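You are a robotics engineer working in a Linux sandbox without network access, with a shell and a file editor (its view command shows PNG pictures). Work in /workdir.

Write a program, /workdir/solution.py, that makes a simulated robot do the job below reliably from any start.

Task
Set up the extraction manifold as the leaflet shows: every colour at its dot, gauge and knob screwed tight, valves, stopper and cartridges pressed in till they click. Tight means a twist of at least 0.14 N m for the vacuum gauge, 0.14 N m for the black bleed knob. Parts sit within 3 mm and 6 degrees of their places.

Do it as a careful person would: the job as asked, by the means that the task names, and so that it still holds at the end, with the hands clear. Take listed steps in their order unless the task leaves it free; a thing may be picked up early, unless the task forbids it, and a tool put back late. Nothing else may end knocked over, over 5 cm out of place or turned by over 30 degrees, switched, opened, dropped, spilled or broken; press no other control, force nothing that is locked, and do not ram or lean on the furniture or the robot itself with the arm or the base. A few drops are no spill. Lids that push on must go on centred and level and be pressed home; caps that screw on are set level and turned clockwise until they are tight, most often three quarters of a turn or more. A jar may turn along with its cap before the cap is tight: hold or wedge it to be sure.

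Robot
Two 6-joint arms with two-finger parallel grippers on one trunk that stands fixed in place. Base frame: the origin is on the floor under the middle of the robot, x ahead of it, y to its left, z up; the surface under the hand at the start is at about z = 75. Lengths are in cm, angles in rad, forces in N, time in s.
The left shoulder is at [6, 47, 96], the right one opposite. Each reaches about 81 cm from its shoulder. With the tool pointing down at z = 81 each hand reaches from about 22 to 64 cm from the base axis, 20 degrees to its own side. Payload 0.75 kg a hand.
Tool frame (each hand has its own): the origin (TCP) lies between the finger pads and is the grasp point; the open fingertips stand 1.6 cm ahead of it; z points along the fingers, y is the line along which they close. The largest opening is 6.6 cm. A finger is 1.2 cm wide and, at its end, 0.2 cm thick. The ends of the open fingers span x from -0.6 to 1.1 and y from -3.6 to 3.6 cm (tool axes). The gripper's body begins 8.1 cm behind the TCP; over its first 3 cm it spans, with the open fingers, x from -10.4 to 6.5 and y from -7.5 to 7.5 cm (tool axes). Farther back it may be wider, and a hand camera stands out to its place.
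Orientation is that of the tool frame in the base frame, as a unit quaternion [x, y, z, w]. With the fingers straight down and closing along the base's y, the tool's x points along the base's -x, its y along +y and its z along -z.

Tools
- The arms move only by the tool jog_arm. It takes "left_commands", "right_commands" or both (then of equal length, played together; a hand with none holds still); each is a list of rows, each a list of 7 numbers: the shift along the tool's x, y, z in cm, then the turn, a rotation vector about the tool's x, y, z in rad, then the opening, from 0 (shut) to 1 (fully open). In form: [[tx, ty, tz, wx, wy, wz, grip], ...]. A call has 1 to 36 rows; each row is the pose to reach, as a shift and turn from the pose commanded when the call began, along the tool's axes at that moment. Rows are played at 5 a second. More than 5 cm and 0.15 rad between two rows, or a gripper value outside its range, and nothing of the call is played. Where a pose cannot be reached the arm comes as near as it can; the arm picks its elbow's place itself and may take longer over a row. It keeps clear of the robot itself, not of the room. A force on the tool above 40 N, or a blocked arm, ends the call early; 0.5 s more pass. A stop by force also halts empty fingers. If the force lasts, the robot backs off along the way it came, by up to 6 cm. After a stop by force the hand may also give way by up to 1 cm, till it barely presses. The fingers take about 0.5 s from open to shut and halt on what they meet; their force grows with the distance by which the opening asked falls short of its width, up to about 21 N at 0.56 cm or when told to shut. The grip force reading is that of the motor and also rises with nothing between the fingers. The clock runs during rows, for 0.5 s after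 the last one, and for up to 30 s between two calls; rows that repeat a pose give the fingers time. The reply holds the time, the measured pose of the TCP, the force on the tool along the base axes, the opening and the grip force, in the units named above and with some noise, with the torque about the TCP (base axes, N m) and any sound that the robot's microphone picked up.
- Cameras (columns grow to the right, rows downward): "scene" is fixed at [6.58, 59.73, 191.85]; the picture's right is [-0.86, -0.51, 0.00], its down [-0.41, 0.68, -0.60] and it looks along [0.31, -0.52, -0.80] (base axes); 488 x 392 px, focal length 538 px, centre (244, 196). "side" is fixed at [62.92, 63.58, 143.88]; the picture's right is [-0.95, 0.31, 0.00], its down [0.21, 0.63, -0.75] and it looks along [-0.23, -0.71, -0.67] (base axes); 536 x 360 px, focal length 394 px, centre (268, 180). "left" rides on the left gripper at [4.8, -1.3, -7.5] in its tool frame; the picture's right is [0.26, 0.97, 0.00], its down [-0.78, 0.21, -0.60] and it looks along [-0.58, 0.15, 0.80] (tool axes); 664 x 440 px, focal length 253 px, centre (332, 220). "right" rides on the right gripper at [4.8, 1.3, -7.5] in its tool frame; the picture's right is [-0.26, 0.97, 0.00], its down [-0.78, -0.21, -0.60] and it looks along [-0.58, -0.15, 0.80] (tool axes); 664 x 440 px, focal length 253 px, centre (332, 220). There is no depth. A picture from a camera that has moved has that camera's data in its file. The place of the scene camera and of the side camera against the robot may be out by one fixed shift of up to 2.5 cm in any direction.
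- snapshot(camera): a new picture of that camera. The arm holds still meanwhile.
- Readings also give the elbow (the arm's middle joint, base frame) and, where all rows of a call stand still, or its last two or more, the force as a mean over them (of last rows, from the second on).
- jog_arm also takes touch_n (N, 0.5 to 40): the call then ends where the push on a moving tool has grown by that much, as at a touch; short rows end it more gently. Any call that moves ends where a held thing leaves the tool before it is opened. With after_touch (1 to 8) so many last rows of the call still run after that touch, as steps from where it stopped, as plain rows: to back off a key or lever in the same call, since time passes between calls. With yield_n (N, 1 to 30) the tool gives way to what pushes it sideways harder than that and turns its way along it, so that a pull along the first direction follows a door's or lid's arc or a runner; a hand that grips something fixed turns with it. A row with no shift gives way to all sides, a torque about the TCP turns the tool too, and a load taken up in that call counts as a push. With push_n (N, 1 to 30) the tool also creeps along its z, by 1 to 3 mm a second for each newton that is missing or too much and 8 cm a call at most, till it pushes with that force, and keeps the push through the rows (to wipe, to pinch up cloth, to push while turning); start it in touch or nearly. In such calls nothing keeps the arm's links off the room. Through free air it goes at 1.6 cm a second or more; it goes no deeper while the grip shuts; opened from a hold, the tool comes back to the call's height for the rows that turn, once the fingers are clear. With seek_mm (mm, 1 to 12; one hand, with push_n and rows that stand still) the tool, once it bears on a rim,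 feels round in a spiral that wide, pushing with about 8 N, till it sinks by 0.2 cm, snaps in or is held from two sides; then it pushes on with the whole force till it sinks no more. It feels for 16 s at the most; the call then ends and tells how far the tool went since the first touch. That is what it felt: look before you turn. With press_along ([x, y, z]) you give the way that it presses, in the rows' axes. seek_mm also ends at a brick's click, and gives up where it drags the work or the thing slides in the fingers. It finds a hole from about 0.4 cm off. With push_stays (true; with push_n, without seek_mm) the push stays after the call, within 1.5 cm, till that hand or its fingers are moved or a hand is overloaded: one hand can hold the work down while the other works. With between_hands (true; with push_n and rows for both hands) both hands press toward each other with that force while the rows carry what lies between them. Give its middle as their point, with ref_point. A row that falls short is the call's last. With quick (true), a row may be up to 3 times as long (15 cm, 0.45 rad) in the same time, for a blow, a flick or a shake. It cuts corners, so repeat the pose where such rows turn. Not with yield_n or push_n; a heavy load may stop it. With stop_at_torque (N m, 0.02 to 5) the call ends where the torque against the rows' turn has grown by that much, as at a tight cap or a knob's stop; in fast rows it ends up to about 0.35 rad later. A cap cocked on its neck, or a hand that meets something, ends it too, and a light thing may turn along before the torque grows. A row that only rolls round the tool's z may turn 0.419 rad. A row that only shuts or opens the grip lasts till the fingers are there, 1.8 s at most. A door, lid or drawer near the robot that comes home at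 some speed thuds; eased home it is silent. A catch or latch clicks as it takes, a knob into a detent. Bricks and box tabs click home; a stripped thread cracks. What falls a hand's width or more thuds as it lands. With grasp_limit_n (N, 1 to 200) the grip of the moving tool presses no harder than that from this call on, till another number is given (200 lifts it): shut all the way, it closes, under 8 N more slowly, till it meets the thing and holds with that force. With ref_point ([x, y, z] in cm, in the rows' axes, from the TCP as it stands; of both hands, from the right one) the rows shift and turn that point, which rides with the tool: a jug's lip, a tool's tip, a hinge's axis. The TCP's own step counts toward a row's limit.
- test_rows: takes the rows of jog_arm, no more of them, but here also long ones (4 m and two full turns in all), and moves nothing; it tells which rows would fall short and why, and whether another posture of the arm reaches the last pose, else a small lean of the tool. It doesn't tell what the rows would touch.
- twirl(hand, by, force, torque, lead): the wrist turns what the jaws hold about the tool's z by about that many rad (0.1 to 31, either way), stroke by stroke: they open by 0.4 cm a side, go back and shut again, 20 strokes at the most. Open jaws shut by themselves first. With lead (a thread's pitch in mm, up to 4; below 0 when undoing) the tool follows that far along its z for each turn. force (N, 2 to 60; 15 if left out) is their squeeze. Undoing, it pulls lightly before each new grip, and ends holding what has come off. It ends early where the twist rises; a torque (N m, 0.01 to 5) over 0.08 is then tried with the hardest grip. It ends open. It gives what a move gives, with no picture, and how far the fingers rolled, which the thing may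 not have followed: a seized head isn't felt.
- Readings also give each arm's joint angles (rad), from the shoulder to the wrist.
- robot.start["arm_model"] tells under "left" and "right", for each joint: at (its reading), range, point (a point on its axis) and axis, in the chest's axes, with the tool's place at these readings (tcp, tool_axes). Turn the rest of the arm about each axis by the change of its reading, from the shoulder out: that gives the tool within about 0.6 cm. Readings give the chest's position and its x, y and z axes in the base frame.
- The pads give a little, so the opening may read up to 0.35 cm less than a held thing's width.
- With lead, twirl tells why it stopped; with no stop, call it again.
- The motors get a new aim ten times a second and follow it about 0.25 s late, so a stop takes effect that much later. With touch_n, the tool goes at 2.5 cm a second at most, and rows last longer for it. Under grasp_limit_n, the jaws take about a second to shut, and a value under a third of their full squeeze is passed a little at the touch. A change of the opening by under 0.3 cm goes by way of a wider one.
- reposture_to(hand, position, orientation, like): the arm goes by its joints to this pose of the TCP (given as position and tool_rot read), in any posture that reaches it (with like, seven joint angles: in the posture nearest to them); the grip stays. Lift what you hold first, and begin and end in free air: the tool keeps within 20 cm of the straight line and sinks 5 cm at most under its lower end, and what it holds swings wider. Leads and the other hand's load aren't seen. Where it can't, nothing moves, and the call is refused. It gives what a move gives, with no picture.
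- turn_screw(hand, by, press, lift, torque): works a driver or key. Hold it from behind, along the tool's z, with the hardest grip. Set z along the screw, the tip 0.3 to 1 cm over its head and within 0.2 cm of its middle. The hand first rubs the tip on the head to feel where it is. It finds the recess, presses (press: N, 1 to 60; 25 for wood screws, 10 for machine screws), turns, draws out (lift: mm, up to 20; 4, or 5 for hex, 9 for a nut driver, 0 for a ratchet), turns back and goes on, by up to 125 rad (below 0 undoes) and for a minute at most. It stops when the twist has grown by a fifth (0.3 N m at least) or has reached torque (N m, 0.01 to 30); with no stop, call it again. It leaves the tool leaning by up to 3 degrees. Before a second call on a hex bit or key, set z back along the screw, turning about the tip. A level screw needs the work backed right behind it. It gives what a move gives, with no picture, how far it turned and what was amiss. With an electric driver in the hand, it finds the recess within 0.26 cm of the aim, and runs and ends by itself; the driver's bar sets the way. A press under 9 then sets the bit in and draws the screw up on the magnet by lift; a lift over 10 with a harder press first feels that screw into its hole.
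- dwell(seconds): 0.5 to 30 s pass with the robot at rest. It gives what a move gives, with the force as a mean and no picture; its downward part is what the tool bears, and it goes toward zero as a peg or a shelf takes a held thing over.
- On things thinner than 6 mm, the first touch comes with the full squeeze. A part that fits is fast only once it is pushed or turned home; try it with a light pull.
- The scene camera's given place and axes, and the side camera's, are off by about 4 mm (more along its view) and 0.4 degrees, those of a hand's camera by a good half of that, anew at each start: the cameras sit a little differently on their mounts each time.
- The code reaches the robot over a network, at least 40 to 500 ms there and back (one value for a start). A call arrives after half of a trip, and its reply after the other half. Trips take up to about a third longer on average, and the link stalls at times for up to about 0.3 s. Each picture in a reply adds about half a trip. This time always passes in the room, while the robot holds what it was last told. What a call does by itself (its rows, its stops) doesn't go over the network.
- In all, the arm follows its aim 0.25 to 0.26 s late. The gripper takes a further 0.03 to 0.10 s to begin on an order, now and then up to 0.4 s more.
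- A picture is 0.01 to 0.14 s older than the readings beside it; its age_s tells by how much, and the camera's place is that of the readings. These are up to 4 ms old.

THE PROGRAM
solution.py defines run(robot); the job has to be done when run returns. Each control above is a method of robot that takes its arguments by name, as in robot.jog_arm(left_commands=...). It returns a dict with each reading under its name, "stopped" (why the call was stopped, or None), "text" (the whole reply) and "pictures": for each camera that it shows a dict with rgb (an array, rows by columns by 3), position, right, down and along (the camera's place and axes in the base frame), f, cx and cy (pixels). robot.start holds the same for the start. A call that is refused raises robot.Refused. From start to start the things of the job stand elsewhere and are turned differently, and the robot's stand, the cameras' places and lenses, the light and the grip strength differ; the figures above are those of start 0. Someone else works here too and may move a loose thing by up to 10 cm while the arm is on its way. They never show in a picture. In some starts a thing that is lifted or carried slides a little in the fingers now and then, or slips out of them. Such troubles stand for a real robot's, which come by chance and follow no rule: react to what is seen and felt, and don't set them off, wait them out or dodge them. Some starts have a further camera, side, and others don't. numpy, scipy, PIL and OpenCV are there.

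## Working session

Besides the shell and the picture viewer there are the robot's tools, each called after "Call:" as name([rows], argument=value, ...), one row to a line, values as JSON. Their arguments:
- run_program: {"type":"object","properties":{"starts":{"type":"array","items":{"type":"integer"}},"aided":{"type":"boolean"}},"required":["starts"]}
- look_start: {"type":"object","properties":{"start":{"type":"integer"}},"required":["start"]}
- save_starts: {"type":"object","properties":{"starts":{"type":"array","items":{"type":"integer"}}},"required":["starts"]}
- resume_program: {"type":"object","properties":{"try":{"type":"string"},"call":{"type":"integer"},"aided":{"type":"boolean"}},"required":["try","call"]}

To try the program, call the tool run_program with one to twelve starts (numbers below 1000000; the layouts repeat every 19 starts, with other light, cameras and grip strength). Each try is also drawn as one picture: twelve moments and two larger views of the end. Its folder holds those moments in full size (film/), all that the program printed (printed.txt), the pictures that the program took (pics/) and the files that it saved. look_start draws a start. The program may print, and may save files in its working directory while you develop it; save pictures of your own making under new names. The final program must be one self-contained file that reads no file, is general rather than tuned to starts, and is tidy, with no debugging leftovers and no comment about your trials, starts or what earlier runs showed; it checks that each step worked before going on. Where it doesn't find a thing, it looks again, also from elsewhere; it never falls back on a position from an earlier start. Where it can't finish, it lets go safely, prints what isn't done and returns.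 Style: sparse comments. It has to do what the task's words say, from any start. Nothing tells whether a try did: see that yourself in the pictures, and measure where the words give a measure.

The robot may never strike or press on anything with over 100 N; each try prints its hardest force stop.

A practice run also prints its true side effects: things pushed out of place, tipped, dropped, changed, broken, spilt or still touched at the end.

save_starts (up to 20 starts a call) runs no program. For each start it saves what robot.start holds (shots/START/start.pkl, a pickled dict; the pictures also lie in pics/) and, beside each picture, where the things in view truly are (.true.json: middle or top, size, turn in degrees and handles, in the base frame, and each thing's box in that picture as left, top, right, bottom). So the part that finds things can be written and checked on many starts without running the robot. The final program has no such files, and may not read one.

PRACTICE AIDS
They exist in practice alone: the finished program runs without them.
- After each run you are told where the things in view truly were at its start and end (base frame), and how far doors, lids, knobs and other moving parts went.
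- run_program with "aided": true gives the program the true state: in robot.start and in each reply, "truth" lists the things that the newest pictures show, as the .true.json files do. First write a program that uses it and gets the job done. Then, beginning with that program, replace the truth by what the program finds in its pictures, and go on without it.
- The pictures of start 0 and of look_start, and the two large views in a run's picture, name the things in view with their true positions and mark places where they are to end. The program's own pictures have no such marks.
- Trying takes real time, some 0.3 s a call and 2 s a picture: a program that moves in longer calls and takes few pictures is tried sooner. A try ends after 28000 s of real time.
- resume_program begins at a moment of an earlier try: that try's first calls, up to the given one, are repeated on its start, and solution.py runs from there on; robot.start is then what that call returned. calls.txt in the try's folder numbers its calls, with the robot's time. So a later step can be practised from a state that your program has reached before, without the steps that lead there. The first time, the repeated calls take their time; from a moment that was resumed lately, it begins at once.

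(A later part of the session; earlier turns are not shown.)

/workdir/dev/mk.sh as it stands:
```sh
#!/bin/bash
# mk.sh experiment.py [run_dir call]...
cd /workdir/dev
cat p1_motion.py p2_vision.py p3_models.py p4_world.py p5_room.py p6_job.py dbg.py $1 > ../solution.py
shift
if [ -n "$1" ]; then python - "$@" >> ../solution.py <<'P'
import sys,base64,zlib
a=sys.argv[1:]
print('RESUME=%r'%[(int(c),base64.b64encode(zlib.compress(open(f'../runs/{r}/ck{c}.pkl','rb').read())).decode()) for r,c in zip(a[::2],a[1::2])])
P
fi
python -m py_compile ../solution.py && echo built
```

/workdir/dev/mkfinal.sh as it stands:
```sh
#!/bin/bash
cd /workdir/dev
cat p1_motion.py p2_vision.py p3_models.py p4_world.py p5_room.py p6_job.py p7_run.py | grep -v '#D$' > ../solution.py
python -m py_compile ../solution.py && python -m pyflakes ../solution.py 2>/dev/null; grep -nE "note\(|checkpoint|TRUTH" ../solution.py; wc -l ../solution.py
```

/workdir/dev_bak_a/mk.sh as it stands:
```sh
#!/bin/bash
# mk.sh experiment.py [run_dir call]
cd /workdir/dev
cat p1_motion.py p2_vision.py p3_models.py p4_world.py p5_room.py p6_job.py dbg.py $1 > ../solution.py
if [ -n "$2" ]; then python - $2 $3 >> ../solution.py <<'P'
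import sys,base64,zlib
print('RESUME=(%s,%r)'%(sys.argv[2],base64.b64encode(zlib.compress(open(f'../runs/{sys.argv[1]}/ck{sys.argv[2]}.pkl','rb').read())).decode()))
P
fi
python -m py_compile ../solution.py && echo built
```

```bash
cd /workdir/runs; for s in 120 121 122 123 124 125 126 127 128 129 130 131; do echo == $s; grep -E "TEST|fallen|stray|tipped|seat" 047_start$s/notes.txt | sed 's/array//g' | cut -c1-90; done
```

```text
== 120
114/37 TEST DROP rack 1 0 [ 0.08 -0.97  3.53]
125/40 fallen [(0.84, 294, ([26.32, -6.61,  6.44]), ([0.02, 0.52, 0.85])), (0.84, 293, ([2
148/48 TEST DROP rack 0 0.6 [ 0.7  -0.11  3.51]
160/51 fallen [(0.83, 352, ([28.2 , -3.32,  8.09]), ([-0.75, -0.02,  0.66])), (0.83, 352, 
168/53 tipped left [-2.03 -0.13 -0.  ] [7.7, -18.2, -0.9]
177/56 fallen [(0.83, 306, ([26.42, -3.33,  0.88]), ([0.06, 0.  , 1.  ])), (0.81, 300, ([2
179/57 seat rack 0.9 125 [-0.07 -0.06 -0.06 -0.05] [ 0.2  -0.07]
217/69 TEST DROP lid 0 0.6 [ 0.49 -0.08  2.5 ]
229/72 fallen [(0.89, 287, ([27.04, -3.39, 10.71]), ([-0.07, -0.01,  1.  ])), (0.89, 286, 
260/81 seat lid 0.93 88 [0.09 0.08 0.05 0.03] [ 0.02 -0.  ]
== 121
76/27 TEST DROP rack -1 0 [0.16 1.12 3.46]
87/30 fallen [(0.94, 353, ([27.7 , -0.03,  6.36]), ([-0.06, -0.51,  0.86])), (0.95, 353, (
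107/37 TEST DROP rack 0 -0.6 [-0.6   0.19  3.49]
118/40 fallen [(0.95, 349, ([27.04, -3.07,  0.95]), ([ 0.04, -0.01,  1.  ])), (0.95, 349, 
120/41 seat rack 0.93 134 [-0.03 -0.02 -0.06 -0.05] [-0.22 -0.21]
159/53 TEST DROP lid 0.8 0 [-0.19 -0.68  2.6 ]
170/56 fallen [(0.92, 315, ([27.27, -3.64, 10.69]), ([0.01, 0.03, 1.  ])), (0.92, 315, ([2
199/65 seat lid 0.96 92 [0.13 0.1  0.1  0.07] [ 0.05 -0.04]
== 122
107/35 TEST DROP rack 0.6 0.3 [0.16 0.59 3.47]
118/38 fallen [(0.95, 354, ([27.27, -0.73,  6.25]), ([ 0.07, -0.5 ,  0.86])), (0.95, 354, 
142/47 TEST DROP rack 0 0.9 [0.8  0.02 3.58]
153/50 fallen [(0.89, 353, ([29.54, -3.16,  8.26]), ([-0.79, -0.1 ,  0.61])), (0.88, 351, 
161/52 tipped left [-2.18 -0.37  0.21] [7.7, -16.4, -1.0]
170/55 fallen [(0.85, 308, ([27.74, -3.39,  0.95]), ([-0.03, -0.  ,  1.  ])), (0.84, 307, 
172/56 seat rack 0.88 123 [-0.07 -0.04 -0.08 -0.06] [ 0.14 -0.02]
214/68 TEST DROP lid 0 6.5 [6.34 0.68 2.34]
225/71 fallen [(0.36, 107, ([24.51, -3.91,  5.11]), ([ 0.01, -0.02,  1.  ])), (0.4, 93, ([
232/74 fallen [(0.0, 0, ([25.68, -2.98,  9.7 ]), ([ 0.73, -0.  ,  0.69])), (0.0, 0, ([25.6
== 123
89/30 TEST DROP rack -2 0.1 [0.26 1.96 3.36]
100/33 fallen [(0.81, 305, ([27.78, -0.75,  6.37]), ([-0.07, -0.5 ,  0.86])), (0.81, 302, 
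120/40 TEST DROP rack 0 -0.9 [-0.95  0.07  3.38]
131/43 fallen [(0.82, 308, ([27.14, -3.06,  0.95]), ([ 0.07, -0.01,  1.  ])), (0.81, 305, 
133/44 seat rack 0.74 105 [-0.09 -0.08 -0.04 -0.03] [-0.09 -0.05]
173/56 TEST DROP lid 0 -0.6 [-0.64  0.03  2.54]
184/59 fallen [(0.9, 289, ([27.34, -3.2 , 10.78]), ([ 0.08, -0.02,  1.  ])), (0.9, 288, ([
213/68 seat lid 0.94 85 [0.1  0.09 0.06 0.04] [-0.02  0.06]
== 124
119/37 TEST DROP rack 0 5.2 [ 5.02 -0.09  3.5 ]
130/40 fallen [(0.85, 315, ([39.87, -3.65, -0.13]), ([ 0.01, -0.01,  1.  ])), (0.85, 315, 
161/51 seat rack 0.83 117 [-0.05 -0.05 -0.02 -0.02] [-0.07  0.  ]
202/63 TEST DROP lid 0 8 [ 8.02 -0.06  2.36]
213/66 fallen [(0.39, 83, ([23.07, -2.95,  7.77]), ([ 0.59, -0.  ,  0.81])), (0.0, 0, ([25
220/69 fallen [(0.65, 80, ([24.98, -2.68,  3.11]), ([-0.61,  0.02,  0.79])), (0.41, 69, ([
== 125
92/31 TEST DROP rack 0.5 0.5 [ 0.45 -0.36  3.4 ]
103/34 fallen [(0.87, 437, ([27.63, -2.85, 11.02]), ([ 0., -0.,  1.])), (0.87, 436, ([27.6
125/42 TEST DROP rack -0.5 -0.5 [-0.65  0.57  3.36]
136/45 fallen [(0.88, 317, ([26.14,  0.63,  6.42]), ([ 0.15, -0.5 ,  0.85])), (0.88, 316, 
165/55 seat rack 0.94 129 [-0.05 -0.06 -0.09 -0.1 ] [ 0.01 -0.18]
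207/68 TEST DROP lid -0.7 0.7 [0.46 0.65 2.63]
218/71 fallen [(0.92, 303, ([27.53, -1.8 , 11.07]), ([0., 0., 1.])), (0.92, 302, ([27.53, 
252/81 seat lid 0.95 91 [0.11 0.08 0.09 0.07] [ 0.07 -0.01]
== 126
104/34 TEST DROP rack 0 0.7 [ 0.68 -0.12  3.61]
115/37 fallen [(0.9, 328, ([27.18, -2.92,  0.93]), ([ 0.02, -0.  ,  1.  ])), (0.9, 325, ([
117/38 seat rack 0.93 131 [-0.02 -0.02 -0.06 -0.07] [ 0.03 -0.24]
158/51 TEST DROP lid 0 5.5 [ 5.46 -0.16  2.39]
169/54 fallen [(0.33, 98, ([30.32, -3.31,  5.32]), ([0.06, 0.01, 1.  ])), (0.36, 89, ([30.
176/57 fallen [(0.35, 90, ([30.4 , -2.73,  5.25]), ([0.06, 0.02, 1.  ])), (0.0, 0, ([26.43
== 127
88/30 TEST DROP rack 0 7.5 [ 7.49 -0.11  3.48]
99/33 fallen []
106/36 fallen []
== 128
90/31 TEST DROP rack 3 0 [-0.52  2.78  3.57]
101/34 fallen [(0.94, 354, ([27.09,  0.7 ,  6.47]), ([ 0.05, -0.52,  0.85])), (0.94, 353, 
123/42 TEST DROP rack 0.3 0.6 [0.47 0.32 3.54]
134/45 fallen [(0.87, 326, ([27.15, -2.81,  1.04]), ([0.02, 0.  , 1.  ])), (0.82, 311, ([2
136/46 seat rack 0.92 126 [-0.07 -0.05 -0.04 -0.02] [-0.03 -0.18]
177/58 TEST DROP lid 0 0.9 [ 0.73 -0.09  2.09]
188/61 fallen [(0.92, 301, ([27.74, -2.61, 10.76]), ([-0.08, -0.01,  1.  ])), (0.92, 301, 
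219/70 seat lid 0.95 92 [0.1  0.07 0.14 0.11] [0.11 0.05]
== 129
75/27 TEST DROP rack 0 -0.7 [-0.7  -0.07  3.5 ]
86/30 fallen [(0.82, 254, ([25.38, -3.18,  8.13]), ([0.76, 0.05, 0.65])), (0.82, 254, ([25
94/32 tipped left [2.14 0.11 0.  ] [-7.8, 18.0, -1.8]
103/35 fallen [(0.85, 320, ([26.76, -3.12,  0.89]), ([0.08, 0.  , 1.  ])), (0.85, 320, ([2
105/36 seat rack 0.93 130 [-0.02 -0.03 -0.05 -0.06] [ 0.02 -0.21]
147/49 TEST DROP lid 0 7 [6.91 0.48 2.5 ]
158/52 fallen [(0.41, 41, ([28.96, -2.91,  3.22]), ([0.48, 0.02, 0.88])), (0.0, 0, ([27.78
165/55 fallen [(0.39, 43, ([29.36, -2.86,  3.6 ]), ([0.37, 0.03, 0.93])), (0.0, 0, ([27.91
== 130
83/27 TEST DROP knob 7.0 6.75 [33.25 24.44 88.29]
107/36 stray [(0.93, 48, ([33.3 , 24.4 , 76.75]), ([ 0.06, -0.05,  1.  ])), (0.93, 48, ([3
114/39 stray [(0.9, 69, ([33.3 , 24.39, 76.67]), ([ 0.  , -0.02,  1.  ])), (0.9, 69, ([33.
131/42 stray [(0.88, 35, ([43.03, 20.2 , 76.67]), ([-0.01, -0.08,  1.  ])), (0.88, 35, ([4
137/45 stray [(0.85, 52, ([42.99, 20.21, 76.74]), ([-0.  , -0.03,  1.  ])), (0.84, 51, ([4
172/54 TEST DROP gauge 3.0 1.96 [27.95 -3.88 89.83]
199/63 stray [(0.0, 0, ([16.93, -3.99, 77.24]), ([ 1.  , -0.01,  0.  ])), (0.0, 0, ([16.93
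205/66 stray [(0.0, 0, ([ 16.66, -12.4 ,  76.4 ]), ([ 1.  , -0.01, -0.03])), (0.0, 0, ([16
212/69 stray [(0.0, 0, ([17.05, -3.47, 77.32]), ([ 1.  , -0.01,  0.02])), (0.0, 0, ([17.24
219/72 stray [(0.56, 30, ([59.37, -0.09, 77.3 ]), ([ 0.05,  0.13, -0.99])), (0.55, 28, ([5
225/75 stray [(0.61, 40, ([59.38, -0.28, 77.37]), ([ 0.08,  0.02, -1.  ])), (0.58, 41, ([5
243/78 stray [(0.56, 51, ([46.07, 15.29, 77.17]), ([0.49, 0.86, 0.1 ])), (0.55, 50, ([46.0
249/81 stray [(0.54, 69, ([45.9 , 15.29, 77.1 ]), ([0.48, 0.87, 0.05])), (0.52, 67, ([45.9
267/84 stray [(0.84, 59, ([40.55, 19.69, 77.26]), ([-0.06, -0.  ,  1.  ])), (0.84, 59, ([4
273/87 stray [(0.77, 82, ([40.52, 19.69, 77.27]), ([-0.02,  0.01,  1.  ])), (0.77, 82, ([4
== 131
98/30 TEST DROP knob 3.0 1.75 [27.93 26.63 89.13]
122/39 stray [(0.49, 16, ([48.13, 39.39, 75.8 ]), ([-0.65,  0.66,  0.39])), (0.0, 0, ([47.
129/42 stray [(0.52, 22, ([48.15, 39.52, 75.69]), ([-0.58,  0.6 ,  0.55])), (0.51, 22, ([4
135/45 stray [(0.0, 0, ([22.03, 19.5 , 76.41]), ([ 1., -0.,  0.])), (0.0, 0, ([47.84, 17.5
141/48 stray [(0.3, 14, ([57.84, 39.35, 75.7 ]), ([-0.89,  0.07,  0.45])), (0.3, 14, ([57.
147/51 stray [(0.0, 0, ([54.25, 12.05, 76.52]), ([-0.01, -0.87,  0.5 ])), (0.0, 0, ([47.94
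154/54 stray [(0.0, 0, ([25.84,  0.96, 76.49]), ([-0.01,  0.91,  0.41])), (0.0, 0, ([30.66
160/57 stray [(0.0, 0, ([57.04,  2.03, 76.73]), ([ 0.86, -0.02,  0.51])), (0.0, 0, ([ 60.1
167/60 stray [(0.0, 0, ([ 47.65, -51.4 ,  76.42]), ([ 0.68, -0.73,  0.05])), (0.0, 0, ([ 4
174/63 stray [(0.48, 20, ([ 57.07, -28.61,  76.85]), ([ 0.83, -0.24,  0.5 ])), (0.0, 0, ([
180/66 stray [(0.0, 0, ([ 56.57, -26.13,  76.42]), ([0., 1., 0.])), (0.0, 0, ([ 57.07, -28
193/69 TEST DROP gauge 7.0 3.65 [30.22 -3.5  89.18]
220/78 stray [(0.93, 56, ([32.28, -3.23, 77.28]), ([-0.01,  0.05,  1.  ])), (0.93, 56, ([3
226/81 stray [(0.82, 77, ([32.25, -3.21, 77.34]), ([0.01, 0.06, 1.  ])), (0.81, 77, ([32.2
259/90 stray [(0.63, 54, ([38.81,  0.13, 75.94]), ([ 0.1 , -0.04, -0.99])), (0.61, 52, ([3
266/93 stray [(0.56, 87, ([38.5 ,  0.23, 76.07]), ([-0.03, -0.05, -1.  ])), (0.54, 82, ([3
284/96 stray [(0.53, 38, ([37.53, 30.87, 77.2 ]), ([-0.85,  0.53,  0.02])), (0.52, 37, ([3
290/99 stray [(0.55, 59, ([37.63, 30.82, 77.06]), ([-0.87,  0.5 ,  0.01])), (0.54, 59, ([3
307/102 stray [(0.62, 29, ([36.82, 29.88, 77.01]), ([-0.56,  0.33,  0.76])), (0.62, 28, ([
314/105 stray [(0.65, 47, ([36.83, 29.88, 76.99]), ([-0.54,  0.3 ,  0.79])), (0.62, 43, ([
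331/108 stray [(0.96, 68, ([37.06, 29.97, 77.27]), ([-0.05, -0.01,  1.  ])), (0.96, 68, ([
337/111 stray [(1.0, 106, ([37.03, 29.97, 77.3 ]), ([-0.02, -0.01,  1.  ])), (0.99, 105, (
```

```bash
cd /workdir/dev; mkdir -p ../dev_bak_c; cp p*.py ../dev_bak_c/; ./mkfinal.sh; cp ../solution.py final_b.py; cat e8.py; ./mk.sh e8.py
```

```text
2190 ../solution.py


@guarded
def run(J):
    whole(J)
built
```

Call:
run_program(starts=[173,174,175,176,177,178,179,180,181,182,183,184])

```text
start 173: the program ran to its end; ended at 1098 s after 767 calls; force stops 0; side effects: none; picture: runs/048_start173/film.png
truly, at the start (base frame, cm): glass vacuum chamber middle [41.7, -18.2, 80.5], turned -111.0 degrees; white tube rack middle [66.6, -23.7, 79.3], turned -91.0 degrees; manifold lid middle [63.0, 1.2, 76.7], turned -95.0 degrees; red banded collection tube middle [60.8, 18.5, 79.8], turned -90.0 degrees; yellow banded collection tube middle [49.4, 18.5, 79.8], turned -90.0 degrees; green banded collection tube middle [64.6, 18.5, 79.8], turned -90.0 degrees; blue banded collection tube middle [53.2, 18.5, 79.8], turned -90.0 degrees; purple banded collection tube middle [57.0, 18.5, 79.8], turned -90.0 degrees; red flow valve middle [51.8, -43.0, 77.4], turned -90.0 degrees; red banded sorbent cartridge middle [65.1, -50.5, 78.8], turned -90.0 degrees; yellow flow valve middle [63.2, -43.0, 77.4], turned -90.0 degrees; yellow banded sorbent cartridge middle [57.5, -50.5, 78.8], turned -90.0 degrees; green flow valve middle [48.0, -43.0, 77.4], turned -90.0 degrees; green banded sorbent cartridge middle [53.7, -50.5, 78.8], turned -90.0 degrees; blue flow valve middle [67.0, -43.0, 77.4], turned -90.0 degrees; blue banded sorbent cartridge middle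 [61.3, -50.5, 78.8], turned -90.0 degrees
truly, at the end (base frame, cm): glass vacuum chamber middle [27.0, -2.1, 80.5], turned -93.0 degrees; white tube rack middle [27.1, -1.8, 80.3], turned -93.0 degrees; manifold lid middle [27.0, -1.8, 87.0], turned -93.0 degrees; red banded collection tube middle [27.6, 6.2, 80.8], turned -155.0 degrees; yellow banded collection tube middle [27.4, 3.0, 80.8], turned -126.0 degrees; green banded collection tube middle [27.3, -0.3, 80.8], turned -137.0 degrees; blue banded collection tube middle [26.9, -3.5, 80.8], turned -147.0 degrees; purple banded collection tube middle [26.9, -6.5, 80.8], turned -130.0 degrees; red flow valve middle [27.4, 6.2, 89.6], turned -31.0 degrees; red banded sorbent cartridge middle [27.4, 6.2, 93.9], turned -18.0 degrees; yellow flow valve middle [27.3, 3.0, 89.6], turned -28.0 degrees; yellow banded sorbent cartridge middle [27.3, 3.0, 93.8], turned -18.0 degrees; green flow valve middle [27.1, -0.2, 89.6], turned -33.0 degrees; green banded sorbent cartridge middle [27.1, -0.2, 93.9], turned -19.0 degrees; blue flow valve middle [26.9, -3.4, 89.6], turned -29.0 degrees; blue banded sorbent cartridge middle [26.9, -3.4, 93.8], turned -10.0 degrees

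start 174: the program ran to its end; ended at 1154 s after 740 calls; force stops 0; side effects: none; picture: runs/048_start174/film.png
truly, at the start (base frame, cm): glass vacuum chamber middle [33.2, -2.9, 80.5], turned -50.0 degrees; white tube rack middle [60.3, -18.1, 79.3], turned -95.0 degrees; manifold lid middle [64.4, 9.4, 76.7], turned -90.0 degrees; red banded collection tube middle [60.8, 28.5, 79.8], turned -90.0 degrees; yellow banded collection tube middle [49.4, 28.5, 79.8], turned -90.0 degrees; green banded collection tube middle [64.6, 28.5, 79.8], turned -90.0 degrees; blue banded collection tube middle [53.2, 28.5, 79.8], turned -90.0 degrees; purple banded collection tube middle [57.0, 28.5, 79.8], turned -90.0 degrees; red flow valve middle [51.8, -33.0, 77.4], turned -90.0 degrees; red banded sorbent cartridge middle [65.1, -40.5, 78.8], turned -90.0 degrees; yellow flow valve middle [63.2, -33.0, 77.4], turned -90.0 degrees; yellow banded sorbent cartridge middle [57.5, -40.5, 78.8], turned -90.0 degrees; green flow valve middle [48.0, -33.0, 77.4], turned -90.0 degrees; green banded sorbent cartridge middle [53.7, -40.5, 78.8], turned -90.0 degrees; blue flow valve middle [67.0, -33.0, 77.4], turned -90.0 degrees; blue banded sorbent cartridge middle [61.3, -40.5, 78.8], turned -90.0 degrees
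truly, at the end (base frame, cm): glass vacuum chamber middle [26.7, -2.4, 80.5], turned -91.0 degrees; white tube rack middle [26.7, -2.0, 80.3], turned -92.0 degrees; manifold lid middle [26.7, -1.9, 87.0], turned -91.0 degrees; red banded collection tube middle [27.1, 6.0, 80.8], turned -157.0 degrees; yellow banded collection tube middle [26.9, 2.8, 80.8], turned -144.0 degrees; green banded collection tube middle [26.7, -0.5, 80.8], turned -139.0 degrees; blue banded collection tube middle [26.6, -3.6, 80.8], turned -143.0 degrees; purple banded collection tube middle [26.6, -6.7, 80.8], turned -139.0 degrees; red flow valve middle [26.9, 6.1, 89.6], turned -37.0 degrees; red banded sorbent cartridge middle [26.9, 6.0, 93.8], turned -28.0 degrees; yellow flow valve middle [26.8, 2.9, 89.6], turned -36.0 degrees; yellow banded sorbent cartridge middle [26.8, 2.9, 93.9], turned -30.0 degrees; green flow valve middle [26.8, -0.3, 89.6], turned -43.0 degrees; green banded sorbent cartridge middle [26.7, -0.3, 93.8], turned -27.0 degrees; blue flow valve middle [26.6, -3.6, 89.6], turned -38.0 degrees; blue banded sorbent cartridge middle [26.6, -3.6, 93.8], turned -26.0 degrees

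start 175: the program ran to its end; ended at 1300 s after 771 calls; force stops 0; side effects: none; picture: runs/048_start175/film.png
truly, at the start (base frame, cm): glass vacuum chamber middle [45.9, -11.0, 80.5], turned 107.0 degrees; white tube rack middle [66.4, -15.2, 79.3], turned -89.0 degrees; manifold lid middle [64.4, 9.1, 76.7], turned -94.0 degrees; red banded collection tube middle [60.8, 28.5, 79.8], turned -90.0 degrees; yellow banded collection tube middle [49.4, 28.5, 79.8], turned -90.0 degrees; green banded collection tube middle [64.6, 28.5, 79.8], turned -90.0 degrees; blue banded collection tube middle [53.2, 28.5, 79.8], turned -90.0 degrees; purple banded collection tube middle [57.0, 28.5, 79.8], turned -90.0 degrees; red flow valve middle [51.8, -33.0, 77.4], turned -90.0 degrees; red banded sorbent cartridge middle [65.1, -40.5, 78.8], turned -90.0 degrees; yellow flow valve middle [63.2, -33.0, 77.4], turned -90.0 degrees; yellow banded sorbent cartridge middle [57.5, -40.5, 78.8], turned -90.0 degrees; green flow valve middle [48.0, -33.0, 77.4], turned -90.0 degrees; green banded sorbent cartridge middle [53.7, -40.5, 78.8], turned -90.0 degrees; blue flow valve middle [67.0, -33.0, 77.4], turned -90.0 degrees; blue banded sorbent cartridge middle [61.3, -40.5, 78.8], turned -90.0 degrees
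truly, at the end (base frame, cm): glass vacuum chamber middle [26.0, -1.8, 80.5], turned 83.0 degrees; white tube rack middle [26.0, -2.2, 80.3], turned 82.0 degrees; manifold lid middle [25.9, -2.3, 87.0], turned 83.0 degrees; red banded collection tube middle [25.0, -10.2, 80.8], turned -160.0 degrees; yellow banded collection tube middle [25.2, -7.0, 80.8], turned -139.0 degrees; green banded collection tube middle [25.7, -3.9, 80.8], turned -142.0 degrees; blue banded collection tube middle [26.2, -0.5, 80.8], turned -148.0 degrees; purple banded collection tube middle [26.6, 2.5, 80.8], turned -153.0 degrees; red flow valve middle [25.0, -10.2, 89.6], turned -44.0 degrees; red banded sorbent cartridge middle [24.9, -10.2, 93.8], turned -36.0 degrees; yellow flow valve middle [25.4, -7.0, 89.6], turned -40.0 degrees; yellow banded sorbent cartridge middle [25.4, -7.0, 93.9], turned -29.0 degrees; green flow valve middle [25.8, -3.8, 89.6], turned -42.0 degrees; green banded sorbent cartridge middle [25.8, -3.8, 93.8], turned -28.0 degrees; blue flow valve middle [26.1, -0.7, 89.6], turned -38.0 degrees; blue banded sorbent cartridge middle [26.1, -0.7, 93.8], turned -32.0 degrees
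setting the rack in: the rack has moved

start 176: the program ran to its end; ended at 1029 s after 765 calls; force stops 0; side effects: none; picture: runs/048_start176/film.png
truly, at the start (base frame, cm): glass vacuum chamber middle [42.0, -15.3, 80.5], turned 62.0 degrees; white tube rack middle [63.4, -28.7, 79.3], turned -83.0 degrees; manifold lid middle [63.5, -0.7, 76.7], turned -90.0 degrees; red banded collection tube middle [60.8, 18.5, 79.8], turned -90.0 degrees; yellow banded collection tube middle [49.4, 18.5, 79.8], turned -90.0 degrees; green banded collection tube middle [64.6, 18.5, 79.8], turned -90.0 degrees; blue banded collection tube middle [53.2, 18.5, 79.8], turned -90.0 degrees; purple banded collection tube middle [57.0, 18.5, 79.8], turned -90.0 degrees; red flow valve middle [51.8, -43.0, 77.4], turned -90.0 degrees; red banded sorbent cartridge middle [65.1, -50.5, 78.8], turned -90.0 degrees; yellow flow valve middle [63.2, -43.0, 77.4], turned -90.0 degrees; yellow banded sorbent cartridge middle [57.5, -50.5, 78.8], turned -90.0 degrees; green flow valve middle [48.0, -43.0, 77.4], turned -90.0 degrees; green banded sorbent cartridge middle [53.7, -50.5, 78.8], turned -90.0 degrees; blue flow valve middle [67.0, -43.0, 77.4], turned -90.0 degrees; blue banded sorbent cartridge middle [61.3, -50.5, 78.8], turned -90.0 degrees
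truly, at the end (base frame, cm): glass vacuum chamber middle [26.8, -1.1, 80.5], turned 87.0 degrees; white tube rack middle [26.7, -1.6, 80.3], turned 86.0 degrees; manifold lid middle [26.8, -1.6, 87.0], turned 87.0 degrees; red banded collection tube middle [26.2, -9.5, 80.8], turned -144.0 degrees; yellow banded collection tube middle [26.3, -6.3, 80.8], turned -126.0 degrees; green banded collection tube middle [26.6, -3.3, 80.8], turned -143.0 degrees; blue banded collection tube middle [26.8, -0.1, 80.8], turned -136.0 degrees; purple banded collection tube middle [26.9, 3.1, 80.8], turned -132.0 degrees; red flow valve middle [26.3, -9.6, 89.6], turned -35.0 degrees; red banded sorbent cartridge middle [26.3, -9.6, 93.8], turned -19.0 degrees; yellow flow valve middle [26.5, -6.4, 89.7], turned -31.0 degrees; yellow banded sorbent cartridge middle [26.5, -6.4, 93.9], turned -11.0 degrees; green flow valve middle [26.7, -3.2, 89.6], turned -31.0 degrees; green banded sorbent cartridge middle [26.7, -3.1, 93.8], turned -14.0 degrees; blue flow valve middle [26.9, 0.0, 89.6], turned -28.0 degrees; blue banded sorbent cartridge middle [26.9, 0.0, 93.9], turned -20.0 degrees

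start 177: the program ran to its end; ended at 1022 s after 743 calls; force stops 0; side effects: none; picture: runs/048_start177/film.png
truly, at the start (base frame, cm): glass vacuum chamber middle [35.1, -14.7, 80.5], turned 8.0 degrees; white tube rack middle [60.6, -15.5, 79.3], turned -103.0 degrees; manifold lid middle [47.3, 4.6, 76.7], turned 176.0 degrees; red banded collection tube middle [60.8, 28.5, 79.8], turned -90.0 degrees; yellow banded collection tube middle [49.4, 28.5, 79.8], turned -90.0 degrees; green banded collection tube middle [64.6, 28.5, 79.8], turned -90.0 degrees; blue banded collection tube middle [53.2, 28.5, 79.8], turned -90.0 degrees; purple banded collection tube middle [57.0, 28.5, 79.8], turned -90.0 degrees; red flow valve middle [51.8, -33.0, 77.4], turned -90.0 degrees; red banded sorbent cartridge middle [65.1, -40.5, 78.8], turned -90.0 degrees; yellow banded sorbent cartridge middle [57.5, -40.5, 78.8], turned -90.0 degrees; green flow valve middle [48.0, -33.0, 77.4], turned -90.0 degrees; green banded sorbent cartridge middle [53.7, -40.5, 78.8], turned -90.0 degrees; blue flow valve middle [67.0, -33.0, 77.4], turned -90.0 degrees; blue banded sorbent cartridge middle [61.3, -40.5, 78.8], turned -90.0 degrees; purple flow valve middle [59.4, -33.0, 77.4], turned -90.0 degrees
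truly, at the end (base frame, cm): glass vacuum chamber middle [26.0, -2.5, 80.5], turned -91.0 degrees; white tube rack middle [26.1, -2.1, 80.3], turned -91.0 degrees; manifold lid middle [26.0, -2.2, 87.0], turned -91.0 degrees; red banded collection tube middle [26.3, 5.8, 80.8], turned -158.0 degrees; yellow banded collection tube middle [26.2, 2.6, 80.8], turned -145.0 degrees; green banded collection tube middle [26.1, -0.5, 80.8], turned -139.0 degrees; blue banded collection tube middle [26.1, -3.8, 80.8], turned -137.0 degrees; purple banded collection tube middle [26.1, -7.0, 80.8], turned -140.0 degrees; red flow valve middle [26.1, 5.8, 89.6], turned -37.0 degrees; red banded sorbent cartridge middle [26.1, 5.8, 93.8], turned -28.0 degrees; yellow banded sorbent cartridge middle [26.0, 2.6, 93.8], turned -25.0 degrees; green banded sorbent cartridge middle [26.0, -0.6, 93.9], turned -20.0 degrees; blue banded sorbent cartridge middle [25.9, -3.8, 93.8], turned -22.0 degrees; purple banded sorbent cartridge middle [25.9, -7.0, 93.8], turned -31.0 degrees; black port stopper middle [25.8, -10.2, 89.3], turned -42.0 degrees; vacuum gauge middle [25.7, -18.6, 83.8], turned -67.0 degrees

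start 178: the program ran to its end; ended at 1086 s after 721 calls; force stops 0; side effects: none; picture: runs/048_start178/film.png
truly, at the start (base frame, cm): glass vacuum chamber middle [42.3, -11.9, 80.5], turned -97.0 degrees; white tube rack middle [60.3, -27.7, 79.3], turned 54.0 degrees; manifold lid middle [64.2, 2.0, 76.7], turned -91.0 degrees; red banded collection tube middle [60.8, 18.5, 79.8], turned -90.0 degrees; yellow banded collection tube middle [49.4, 18.5, 79.8], turned -90.0 degrees; green banded collection tube middle [64.6, 18.5, 79.8], turned -90.0 degrees; blue banded collection tube middle [53.2, 18.5, 79.8], turned -90.0 degrees; purple banded collection tube middle [57.0, 18.5, 79.8], turned -90.0 degrees; red flow valve middle [51.8, -43.0, 77.4], turned -90.0 degrees; red banded sorbent cartridge middle [65.1, -50.5, 78.8], turned -90.0 degrees; yellow flow valve middle [63.2, -43.0, 77.4], turned -90.0 degrees; yellow banded sorbent cartridge middle [57.5, -50.5, 78.8], turned -90.0 degrees; green flow valve middle [48.0, -43.0, 77.4], turned -90.0 degrees; green banded sorbent cartridge middle [53.7, -50.5, 78.8], turned -90.0 degrees; blue flow valve middle [67.0, -43.0, 77.4], turned -90.0 degrees; blue banded sorbent cartridge middle [61.3, -50.5, 78.8], turned -90.0 degrees
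truly, at the end (base frame, cm): glass vacuum chamber middle [26.0, -2.3, 80.5], turned -96.0 degrees; white tube rack middle [26.0, -1.8, 80.3], turned -95.0 degrees; manifold lid middle [26.0, -2.0, 87.0], turned -96.0 degrees; red banded collection tube middle [26.6, 6.3, 80.8], turned -155.0 degrees; yellow banded collection tube middle [26.4, 3.0, 80.8], turned -133.0 degrees; green banded collection tube middle [26.2, -0.2, 80.8], turned -142.0 degrees; blue banded collection tube middle [25.8, -3.3, 80.8], turned -160.0 degrees; purple banded collection tube middle [25.7, -6.5, 80.8], turned -138.0 degrees; red flow valve middle [26.9, 6.0, 89.6], turned -28.0 degrees; red banded sorbent cartridge middle [26.9, 6.0, 93.8], turned 12.0 degrees; yellow flow valve middle [26.5, 2.8, 89.6], turned -27.0 degrees; yellow banded sorbent cartridge middle [26.6, 2.8, 93.8], turned -16.0 degrees; green flow valve middle [26.2, -0.4, 89.6], turned -29.0 degrees; green banded sorbent cartridge middle [26.2, -0.4, 93.8], turned -12.0 degrees; blue flow valve middle [25.9, -3.5, 89.6], turned -28.0 degrees; blue banded sorbent cartridge middle [25.9, -3.5, 93.8], turned -14.0 degrees

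start 179: the program ran to its end; ended at 1081 s after 740 calls; force stops 0; side effects: none; picture: runs/048_start179/film.png
truly, at the start (base frame, cm): glass vacuum chamber middle [39.3, -13.7, 80.5], turned 57.0 degrees; white tube rack middle [63.5, -15.4, 79.3], turned -94.0 degrees; manifold lid middle [63.1, 12.0, 76.7], turned -88.0 degrees; red banded collection tube middle [60.8, 28.5, 79.8], turned -90.0 degrees; yellow banded collection tube middle [49.4, 28.5, 79.8], turned -90.0 degrees; green banded collection tube middle [64.6, 28.5, 79.8], turned -90.0 degrees; blue banded collection tube middle [53.2, 28.5, 79.8], turned -90.0 degrees; purple banded collection tube middle [57.0, 28.5, 79.8], turned -90.0 degrees; red flow valve middle [51.8, -33.0, 77.4], turned -90.0 degrees; red banded sorbent cartridge middle [65.1, -40.5, 78.8], turned -90.0 degrees; yellow flow valve middle [63.2, -33.0, 77.4], turned -90.0 degrees; yellow banded sorbent cartridge middle [57.5, -40.5, 78.8], turned -90.0 degrees; green flow valve middle [48.0, -33.0, 77.4], turned -90.0 degrees; green banded sorbent cartridge middle [53.7, -40.5, 78.8], turned -90.0 degrees; blue flow valve middle [67.0, -33.0, 77.4], turned -90.0 degrees; blue banded sorbent cartridge middle [61.3, -40.5, 78.8], turned -90.0 degrees
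truly, at the end (base frame, cm): glass vacuum chamber middle [27.5, -1.3, 80.5], turned 98.0 degrees; white tube rack middle [27.6, -1.8, 80.3], turned 97.0 degrees; manifold lid middle [27.5, -1.8, 87.0], turned 98.0 degrees; red banded collection tube middle [28.6, -9.6, 80.8], turned -140.0 degrees; yellow banded collection tube middle [28.1, -6.5, 80.8], turned -136.0 degrees; green banded collection tube middle [27.8, -3.5, 80.8], turned -139.0 degrees; blue banded collection tube middle [27.3, -0.2, 80.8], turned -135.0 degrees; purple banded collection tube middle [26.8, 3.0, 80.8], turned -135.0 degrees; red flow valve middle [28.6, -9.7, 89.7], turned -47.0 degrees; red banded sorbent cartridge middle [28.6, -9.6, 93.9], turned -26.0 degrees; yellow flow valve middle [28.1, -6.5, 89.6], turned -42.0 degrees; yellow banded sorbent cartridge middle [28.1, -6.5, 93.8], turned -12.0 degrees; green banded sorbent cartridge middle [27.7, -3.4, 93.8], turned -17.0 degrees; blue flow valve middle [27.3, -0.2, 89.6], turned -37.0 degrees; blue banded sorbent cartridge middle [27.3, -0.2, 93.8], turned -16.0 degrees; purple banded sorbent cartridge middle [26.9, 3.0, 93.9], turned -33.0 degrees

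start 180: the program ran to its end; ended at 994 s after 745 calls; force stops 0; side effects: none; picture: runs/048_start180/film.png
truly, at the start (base frame, cm): glass vacuum chamber middle [44.5, -9.2, 80.5], turned -94.0 degrees; white tube rack middle [58.5, -14.9, 79.3], turned -94.0 degrees; manifold lid middle [63.7, 13.7, 76.7], turned -87.0 degrees; red banded collection tube middle [60.8, 28.5, 79.8], turned -90.0 degrees; yellow banded collection tube middle [49.4, 28.5, 79.8], turned -90.0 degrees; green banded collection tube middle [64.6, 28.5, 79.8], turned -90.0 degrees; blue banded collection tube middle [53.2, 28.5, 79.8], turned -90.0 degrees; purple banded collection tube middle [57.0, 28.5, 79.8], turned -90.0 degrees; red flow valve middle [51.8, -33.0, 77.4], turned -90.0 degrees; red banded sorbent cartridge middle [65.1, -40.5, 78.8], turned -90.0 degrees; yellow flow valve middle [63.2, -33.0, 77.4], turned -90.0 degrees; yellow banded sorbent cartridge middle [57.5, -40.5, 78.8], turned -90.0 degrees; green flow valve middle [48.0, -33.0, 77.4], turned -90.0 degrees; green banded sorbent cartridge middle [53.7, -40.5, 78.8], turned -90.0 degrees; blue flow valve middle [67.0, -33.0, 77.4], turned -90.0 degrees; blue banded sorbent cartridge middle [61.3, -40.5, 78.8], turned -90.0 degrees
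truly, at the end (base frame, cm): glass vacuum chamber middle [26.8, -2.2, 80.5], turned -94.0 degrees; white tube rack middle [26.8, -1.9, 80.3], turned -94.0 degrees; manifold lid middle [26.7, -1.8, 87.0], turned -94.0 degrees; red banded collection tube middle [27.4, 6.0, 80.8], turned -162.0 degrees; yellow banded collection tube middle [27.2, 2.9, 80.8], turned -144.0 degrees; green banded collection tube middle [26.8, -0.2, 80.8], turned -139.0 degrees; blue banded collection tube middle [26.8, -3.4, 80.8], turned -148.0 degrees; purple banded collection tube middle [26.4, -6.7, 80.8], turned -140.0 degrees; red flow valve middle [27.3, 6.2, 89.6], turned -36.0 degrees; red banded sorbent cartridge middle [27.4, 6.2, 93.8], turned -29.0 degrees; yellow banded sorbent cartridge middle [27.1, 3.0, 93.8], turned -33.0 degrees; green flow valve middle [26.9, -0.2, 89.6], turned -40.0 degrees; green banded sorbent cartridge middle [26.9, -0.2, 93.8], turned -25.0 degrees; blue banded sorbent cartridge middle [26.6, -3.4, 93.9], turned -25.0 degrees; purple flow valve middle [26.4, -6.6, 89.6], turned -41.0 degrees; purple banded sorbent cartridge middle [26.4, -6.6, 93.8], turned -29.0 degrees

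start 181: the program ran to its end; ended at 1123 s after 768 calls; force stops 0; side effects: none; picture: runs/048_start181/film.png
truly, at the start (base frame, cm): glass vacuum chamber middle [38.2, -8.6, 80.5], turned 29.0 degrees; white tube rack middle [42.7, -31.2, 79.3], turned -168.0 degrees; manifold lid middle [64.3, 2.7, 76.7], turned -86.0 degrees; red banded collection tube middle [60.8, 18.5, 79.8], turned -90.0 degrees; yellow banded collection tube middle [49.4, 18.5, 79.8], turned -90.0 degrees; green banded collection tube middle [64.6, 18.5, 79.8], turned -90.0 degrees; blue banded collection tube middle [53.2, 18.5, 79.8], turned -90.0 degrees; purple banded collection tube middle [57.0, 18.5, 79.8], turned -90.0 degrees; red flow valve middle [51.8, -43.0, 77.4], turned -90.0 degrees; red banded sorbent cartridge middle [65.1, -50.5, 78.8], turned -90.0 degrees; yellow flow valve middle [63.2, -43.0, 77.4], turned -90.0 degrees; yellow banded sorbent cartridge middle [57.5, -50.5, 78.8], turned -90.0 degrees; green flow valve middle [48.0, -43.0, 77.4], turned -90.0 degrees; green banded sorbent cartridge middle [53.7, -50.5, 78.8], turned -90.0 degrees; blue flow valve middle [67.0, -43.0, 77.4], turned -90.0 degrees; blue banded sorbent cartridge middle [61.3, -50.5, 78.8], turned -90.0 degrees
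truly, at the end (base frame, cm): glass vacuum chamber middle [25.7, -2.1, 80.5], turned 88.0 degrees; white tube rack middle [25.6, -2.6, 80.3], turned 88.0 degrees; manifold lid middle [25.7, -2.4, 87.0], turned 88.0 degrees; red banded collection tube middle [25.3, -10.6, 80.8], turned -147.0 degrees; yellow banded collection tube middle [25.5, -7.4, 80.8], turned -128.0 degrees; green banded collection tube middle [25.5, -4.2, 80.8], turned -145.0 degrees; blue banded collection tube middle [25.5, -1.0, 80.8], turned -132.0 degrees; purple banded collection tube middle [25.8, 2.3, 80.8], turned -129.0 degrees; red flow valve middle [25.4, -10.4, 89.6], turned -35.0 degrees; red banded sorbent cartridge middle [25.4, -10.4, 93.8], turned -24.0 degrees; yellow flow valve middle [25.5, -7.2, 89.6], turned -33.0 degrees; yellow banded sorbent cartridge middle [25.5, -7.1, 93.8], turned -9.0 degrees; green flow valve middle [25.6, -4.0, 89.6], turned -31.0 degrees; green banded sorbent cartridge middle [25.6, -4.0, 93.8], turned -14.0 degrees; blue flow valve middle [25.7, -0.8, 89.6], turned -31.0 degrees; blue banded sorbent cartridge middle [25.7, -0.8, 93.8], turned -4.0 degrees
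screwing the knob on: the chamber is not where it was

start 182: the program ran to its end; ended at 1181 s after 739 calls; force stops 0; side effects: none; picture: runs/048_start182/film.png
truly, at the start (base frame, cm): glass vacuum chamber middle [34.2, -9.6, 80.5], turned -82.0 degrees; white tube rack middle [56.0, -14.6, 79.3], turned -71.0 degrees; manifold lid middle [64.8, 12.8, 76.7], turned -89.0 degrees; red banded collection tube middle [60.8, 28.5, 79.8], turned -90.0 degrees; yellow banded collection tube middle [49.4, 28.5, 79.8], turned -90.0 degrees; green banded collection tube middle [64.6, 28.5, 79.8], turned -90.0 degrees; blue banded collection tube middle [53.2, 28.5, 79.8], turned -90.0 degrees; purple banded collection tube middle [57.0, 28.5, 79.8], turned -90.0 degrees; red flow valve middle [51.8, -33.0, 77.4], turned -90.0 degrees; red banded sorbent cartridge middle [65.1, -40.5, 78.8], turned -90.0 degrees; yellow flow valve middle [63.2, -33.0, 77.4], turned -90.0 degrees; yellow banded sorbent cartridge middle [57.5, -40.5, 78.8], turned -90.0 degrees; green flow valve middle [48.0, -33.0, 77.4], turned -90.0 degrees; green banded sorbent cartridge middle [53.7, -40.5, 78.8], turned -90.0 degrees; blue flow valve middle [67.0, -33.0, 77.4], turned -90.0 degrees; blue banded sorbent cartridge middle [61.3, -40.5, 78.8], turned -90.0 degrees
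truly, at the end (base frame, cm): glass vacuum chamber middle [25.8, -2.6, 80.5], turned -85.0 degrees; white tube rack middle [25.8, -2.1, 80.3], turned -85.0 degrees; manifold lid middle [25.7, -2.2, 87.0], turned -85.0 degrees; red banded collection tube middle [25.3, 5.8, 80.8], turned -153.0 degrees; green banded collection tube middle [25.6, -0.4, 80.8], turned -140.0 degrees; purple banded collection tube middle [26.4, -6.9, 80.8], turned -139.0 degrees; red flow valve middle [25.0, 5.8, 89.7], turned -36.0 degrees; red banded sorbent cartridge middle [25.0, 5.8, 93.9], turned -26.0 degrees; yellow flow valve middle [25.3, 2.6, 89.6], turned -35.0 degrees; yellow banded sorbent cartridge middle [25.3, 2.6, 93.8], turned -18.0 degrees; green flow valve middle [25.5, -0.6, 89.7], turned -39.0 degrees; green banded sorbent cartridge middle [25.5, -0.5, 93.9], turned -21.0 degrees; blue flow valve middle [25.8, -3.8, 89.6], turned -37.0 degrees; blue banded sorbent cartridge middle [25.8, -3.7, 93.8], turned -16.0 degrees; purple flow valve middle [26.1, -7.0, 89.6], turned -41.0 degrees; purple banded sorbent cartridge middle [26.1, -7.0, 93.8], turned -18.0 degrees

start 183: the program ran to its end; ended at 1272 s after 759 calls; force stops 0; side effects: none; picture: runs/048_start183/film.png
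truly, at the start (base frame, cm): glass vacuum chamber middle [43.1, -8.8, 80.5], turned -130.0 degrees; white tube rack middle [65.6, -14.9, 79.3], turned -86.0 degrees; manifold lid middle [65.0, 11.0, 76.7], turned -90.0 degrees; red banded collection tube middle [60.8, 28.5, 79.8], turned -90.0 degrees; yellow banded collection tube middle [49.4, 28.5, 79.8], turned -90.0 degrees; green banded collection tube middle [64.6, 28.5, 79.8], turned -90.0 degrees; blue banded collection tube middle [53.2, 28.5, 79.8], turned -90.0 degrees; purple banded collection tube middle [57.0, 28.5, 79.8], turned -90.0 degrees; red flow valve middle [51.8, -33.0, 77.4], turned -90.0 degrees; red banded sorbent cartridge middle [65.1, -40.5, 78.8], turned -90.0 degrees; yellow flow valve middle [63.2, -33.0, 77.4], turned -90.0 degrees; yellow banded sorbent cartridge middle [57.5, -40.5, 78.8], turned -90.0 degrees; green flow valve middle [48.0, -33.0, 77.4], turned -90.0 degrees; green banded sorbent cartridge middle [53.7, -40.5, 78.8], turned -90.0 degrees; blue flow valve middle [67.0, -33.0, 77.4], turned -90.0 degrees; blue banded sorbent cartridge middle [61.3, -40.5, 78.8], turned -90.0 degrees
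truly, at the end (base frame, cm): glass vacuum chamber middle [25.8, -2.2, 80.5], turned -91.0 degrees; white tube rack middle [26.0, -1.8, 80.3], turned -91.0 degrees; manifold lid middle [25.8, -1.9, 87.0], turned -91.0 degrees; red banded collection tube middle [26.1, 6.1, 80.8], turned -152.0 degrees; yellow banded collection tube middle [26.0, 3.0, 80.8], turned -138.0 degrees; green banded collection tube middle [26.0, -0.2, 80.8], turned -138.0 degrees; blue banded collection tube middle [26.0, -3.4, 80.8], turned -137.0 degrees; purple banded collection tube middle [26.0, -6.6, 80.8], turned -139.0 degrees; red flow valve middle [25.9, 6.2, 89.6], turned -38.0 degrees; red banded sorbent cartridge middle [25.9, 6.2, 93.8], turned -29.0 degrees; yellow flow valve middle [25.8, 2.9, 89.6], turned -36.0 degrees; yellow banded sorbent cartridge middle [25.9, 2.9, 93.8], turned -25.0 degrees; green flow valve middle [25.8, -0.3, 89.6], turned -40.0 degrees; green banded sorbent cartridge middle [25.8, -0.3, 93.8], turned -26.0 degrees; blue flow valve middle [25.7, -3.5, 89.6], turned -39.0 degrees; blue banded sorbent cartridge middle [25.7, -3.5, 93.9], turned -21.0 degrees

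start 184: the program ran to its end; ended at 1009 s after 724 calls; force stops 0; side effects: none; picture: runs/048_start184/film.png
truly, at the start (base frame, cm): glass vacuum chamber middle [31.7, -22.2, 80.5], turned -89.0 degrees; white tube rack middle [54.9, -14.0, 79.3], turned -92.0 degrees; manifold lid middle [64.3, 12.4, 76.7], turned -96.0 degrees; red banded collection tube middle [60.8, 28.5, 79.8], turned -90.0 degrees; yellow banded collection tube middle [49.4, 28.5, 79.8], turned -90.0 degrees; green banded collection tube middle [64.6, 28.5, 79.8], turned -90.0 degrees; blue banded collection tube middle [53.2, 28.5, 79.8], turned -90.0 degrees; purple banded collection tube middle [57.0, 28.5, 79.8], turned -90.0 degrees; red flow valve middle [51.8, -33.0, 77.4], turned -90.0 degrees; red banded sorbent cartridge middle [65.1, -40.5, 78.8], turned -90.0 degrees; yellow flow valve middle [63.2, -33.0, 77.4], turned -90.0 degrees; yellow banded sorbent cartridge middle [57.5, -40.5, 78.8], turned -90.0 degrees; green flow valve middle [48.0, -33.0, 77.4], turned -90.0 degrees; green banded sorbent cartridge middle [53.7, -40.5, 78.8], turned -90.0 degrees; blue flow valve middle [67.0, -33.0, 77.4], turned -90.0 degrees; blue banded sorbent cartridge middle [61.3, -40.5, 78.8], turned -90.0 degrees
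truly, at the end (base frame, cm): glass vacuum chamber middle [26.4, -2.2, 80.5], turned -93.0 degrees; white tube rack middle [26.5, -1.9, 80.3], turned -93.0 degrees; manifold lid middle [26.4, -1.8, 87.0], turned -93.0 degrees; red banded collection tube middle [27.0, 6.0, 80.8], turned -157.0 degrees; yellow banded collection tube middle [26.7, 2.8, 80.8], turned -138.0 degrees; green banded collection tube middle [26.6, -0.4, 80.8], turned -139.0 degrees; blue banded collection tube middle [26.6, -3.5, 80.8], turned -136.0 degrees; purple banded collection tube middle [26.4, -6.8, 80.8], turned -139.0 degrees; red flow valve middle [26.8, 6.2, 89.6], turned -35.0 degrees; red banded sorbent cartridge middle [26.8, 6.1, 93.8], turned -28.0 degrees; yellow flow valve middle [26.6, 3.0, 89.6], turned -36.0 degrees; yellow banded sorbent cartridge middle [26.6, 2.9, 93.8], turned -25.0 degrees; green flow valve middle [26.5, -0.2, 89.6], turned -43.0 degrees; green banded sorbent cartridge middle [26.5, -0.2, 93.8], turned -27.0 degrees; blue flow valve middle [26.3, -3.4, 89.6], turned -39.0 degrees; blue banded sorbent cartridge middle [26.3, -3.4, 93.8], turned -27.0 degrees
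```

```bash
cd /workdir/runs; for s in $(seq 173 184); do d=048_start$s; echo "$s snaps $(grep -o 'heard: snap' $d/notes.txt | wc -l) pops $(grep -c 'pop' $d/notes.txt) | $(grep screwed $d/notes.txt | awk '{print $3}' | tr '\n' ' ') | $(grep -c 'no click' $d/notes.txt) noclick | $(grep -c TROUBLE $d/notes.txt) trouble | $(grep -A2 ' tighten' $d/notes.txt | tr -d '\n' | grep -oE '[0-9. ]{16}\]' | tr '\n' ' ')"; done; grep -B12 -A3 TROUBLE 048_start181/notes.txt | cut -c1-140
```

```text
173 snaps 11 pops 0 | -0.73 -0.94  | 0 noclick | 0 trouble | 5 0.41 0.38 0.55] 4 0.33 0.37 0.51] 6.5   0.01  7.1 ] 
174 snaps 11 pops 0 | -0.76 -0.96  | 0 noclick | 0 trouble | 0.03  0.31  0.57] 71   0.     7.28] 2 0.31 0.33 0.48] 6.5   0.    7.08] 
175 snaps 11 pops 0 | -0.66 -0.95  | 0 noclick | 1 trouble | 0.36  0.4   0.46] 6.68 11.7   1.44] 1 0.26 0.33 0.42] 6.53 11.91  1.45] 6.5   0.    7.09] 
176 snaps 11 pops 0 | -0.7 -0.96  | 0 noclick | 0 trouble | 0.29  0.33  0.47] 5.54 11.69  1.52] 4 0.2  0.3  0.6 ] 5.43 11.92  1.54] 
177 snaps 11 pops 0 | -0.62 -0.91  | 0 noclick | 0 trouble | 71   0.01   7.42] 6 0.34 0.32 0.48] 
178 snaps 11 pops 0 | -0.78 -0.72  | 0 noclick | 0 trouble | 4 0.29 0.44 0.58] 6 0.26 0.29 0.51] 6.49  0.01  7.32] 
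179 snaps 11 pops 0 | -0.78 -0.81  | 0 noclick | 0 trouble | 0.34  0.36  0.43] 7.69 11.25  1.68] 0.25  0.4   0.56] 7.79 11.34  1.67] 
180 snaps 11 pops 0 | -0.74 -0.91  | 0 noclick | 0 trouble | 0.28  0.39  0.43]   0.31 0.31 0.48] 6.5   0.    7.13] 
181 snaps 11 pops 0 | -0.66 -0.97  | 0 noclick | 1 trouble | 4 0.33 0.36 0.54] 4.7  11.86  1.51] 71   0.01   7.38] 0.27  0.45  0.46] 4.63 12.11  1.5 ] 6.5   0.    7.07] 
182 snaps 11 pops 0 | -0.69 -0.96  | 0 noclick | 0 trouble | 0.32  0.37  0.44] 7    0.     7.35] 1 0.31 0.39 0.67] 
183 snaps 11 pops 0 | -0.73 -0.95  | 0 noclick | 0 trouble | 5 0.32 0.4  0.65] 1 0.29 0.28 0.6 ] 6.5   0.01  7.09] 
184 snaps 11 pops 0 | -0.67 -0.93  | 0 noclick | 0 trouble | 8 0.42 0.41 0.43] 71   0.01   7.37] 6 0.33 0.31 0.57] 
41/18 look left ['sta+'] [49.73 10.95 -0.  ]
41/18 locate knob 0.93 18 [-4.75 -0.61  0.52] [ 0.01 -0.  ]
43/19 look left ['sta+'] [49.74 10.95 -0.  ]
43/19 locate knob 0.71 11 [-4.74 -0.67  0.52] [ 0.01 -0.  ]
43/19 == checkpoint 43 finding the knob t=97.6
43/19 ## 2 screwing the knob on
43/19 drag chamber right [ 0.27 -4.59 10.55] 0 0 slide [37.57 -7.65  0.5 ] [32.87  2.61  0.5 ] 44.5 3
47/20 look right ['cha+'] [38.02 -8.57  0.5 ]
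49/21 look right ['cha-']
51/22 look right ['cha+'] [37.94 -8.6   0.5 ]
53/23 look right ['cha-']
55/24 look right ['cha-']
55/24 TROUBLE screwing the knob on the chamber is not where it was 
56/24 drag chamber right [ 0.27 -4.59 10.55] 0 0 slide [37.47 -7.64  0.5 ] [32.34  2.83  0.5 ] 43.56 3
59/25 look right ['cha+'] [37.99 -8.61  0.5 ]
61/26 look right ['cha-']
```

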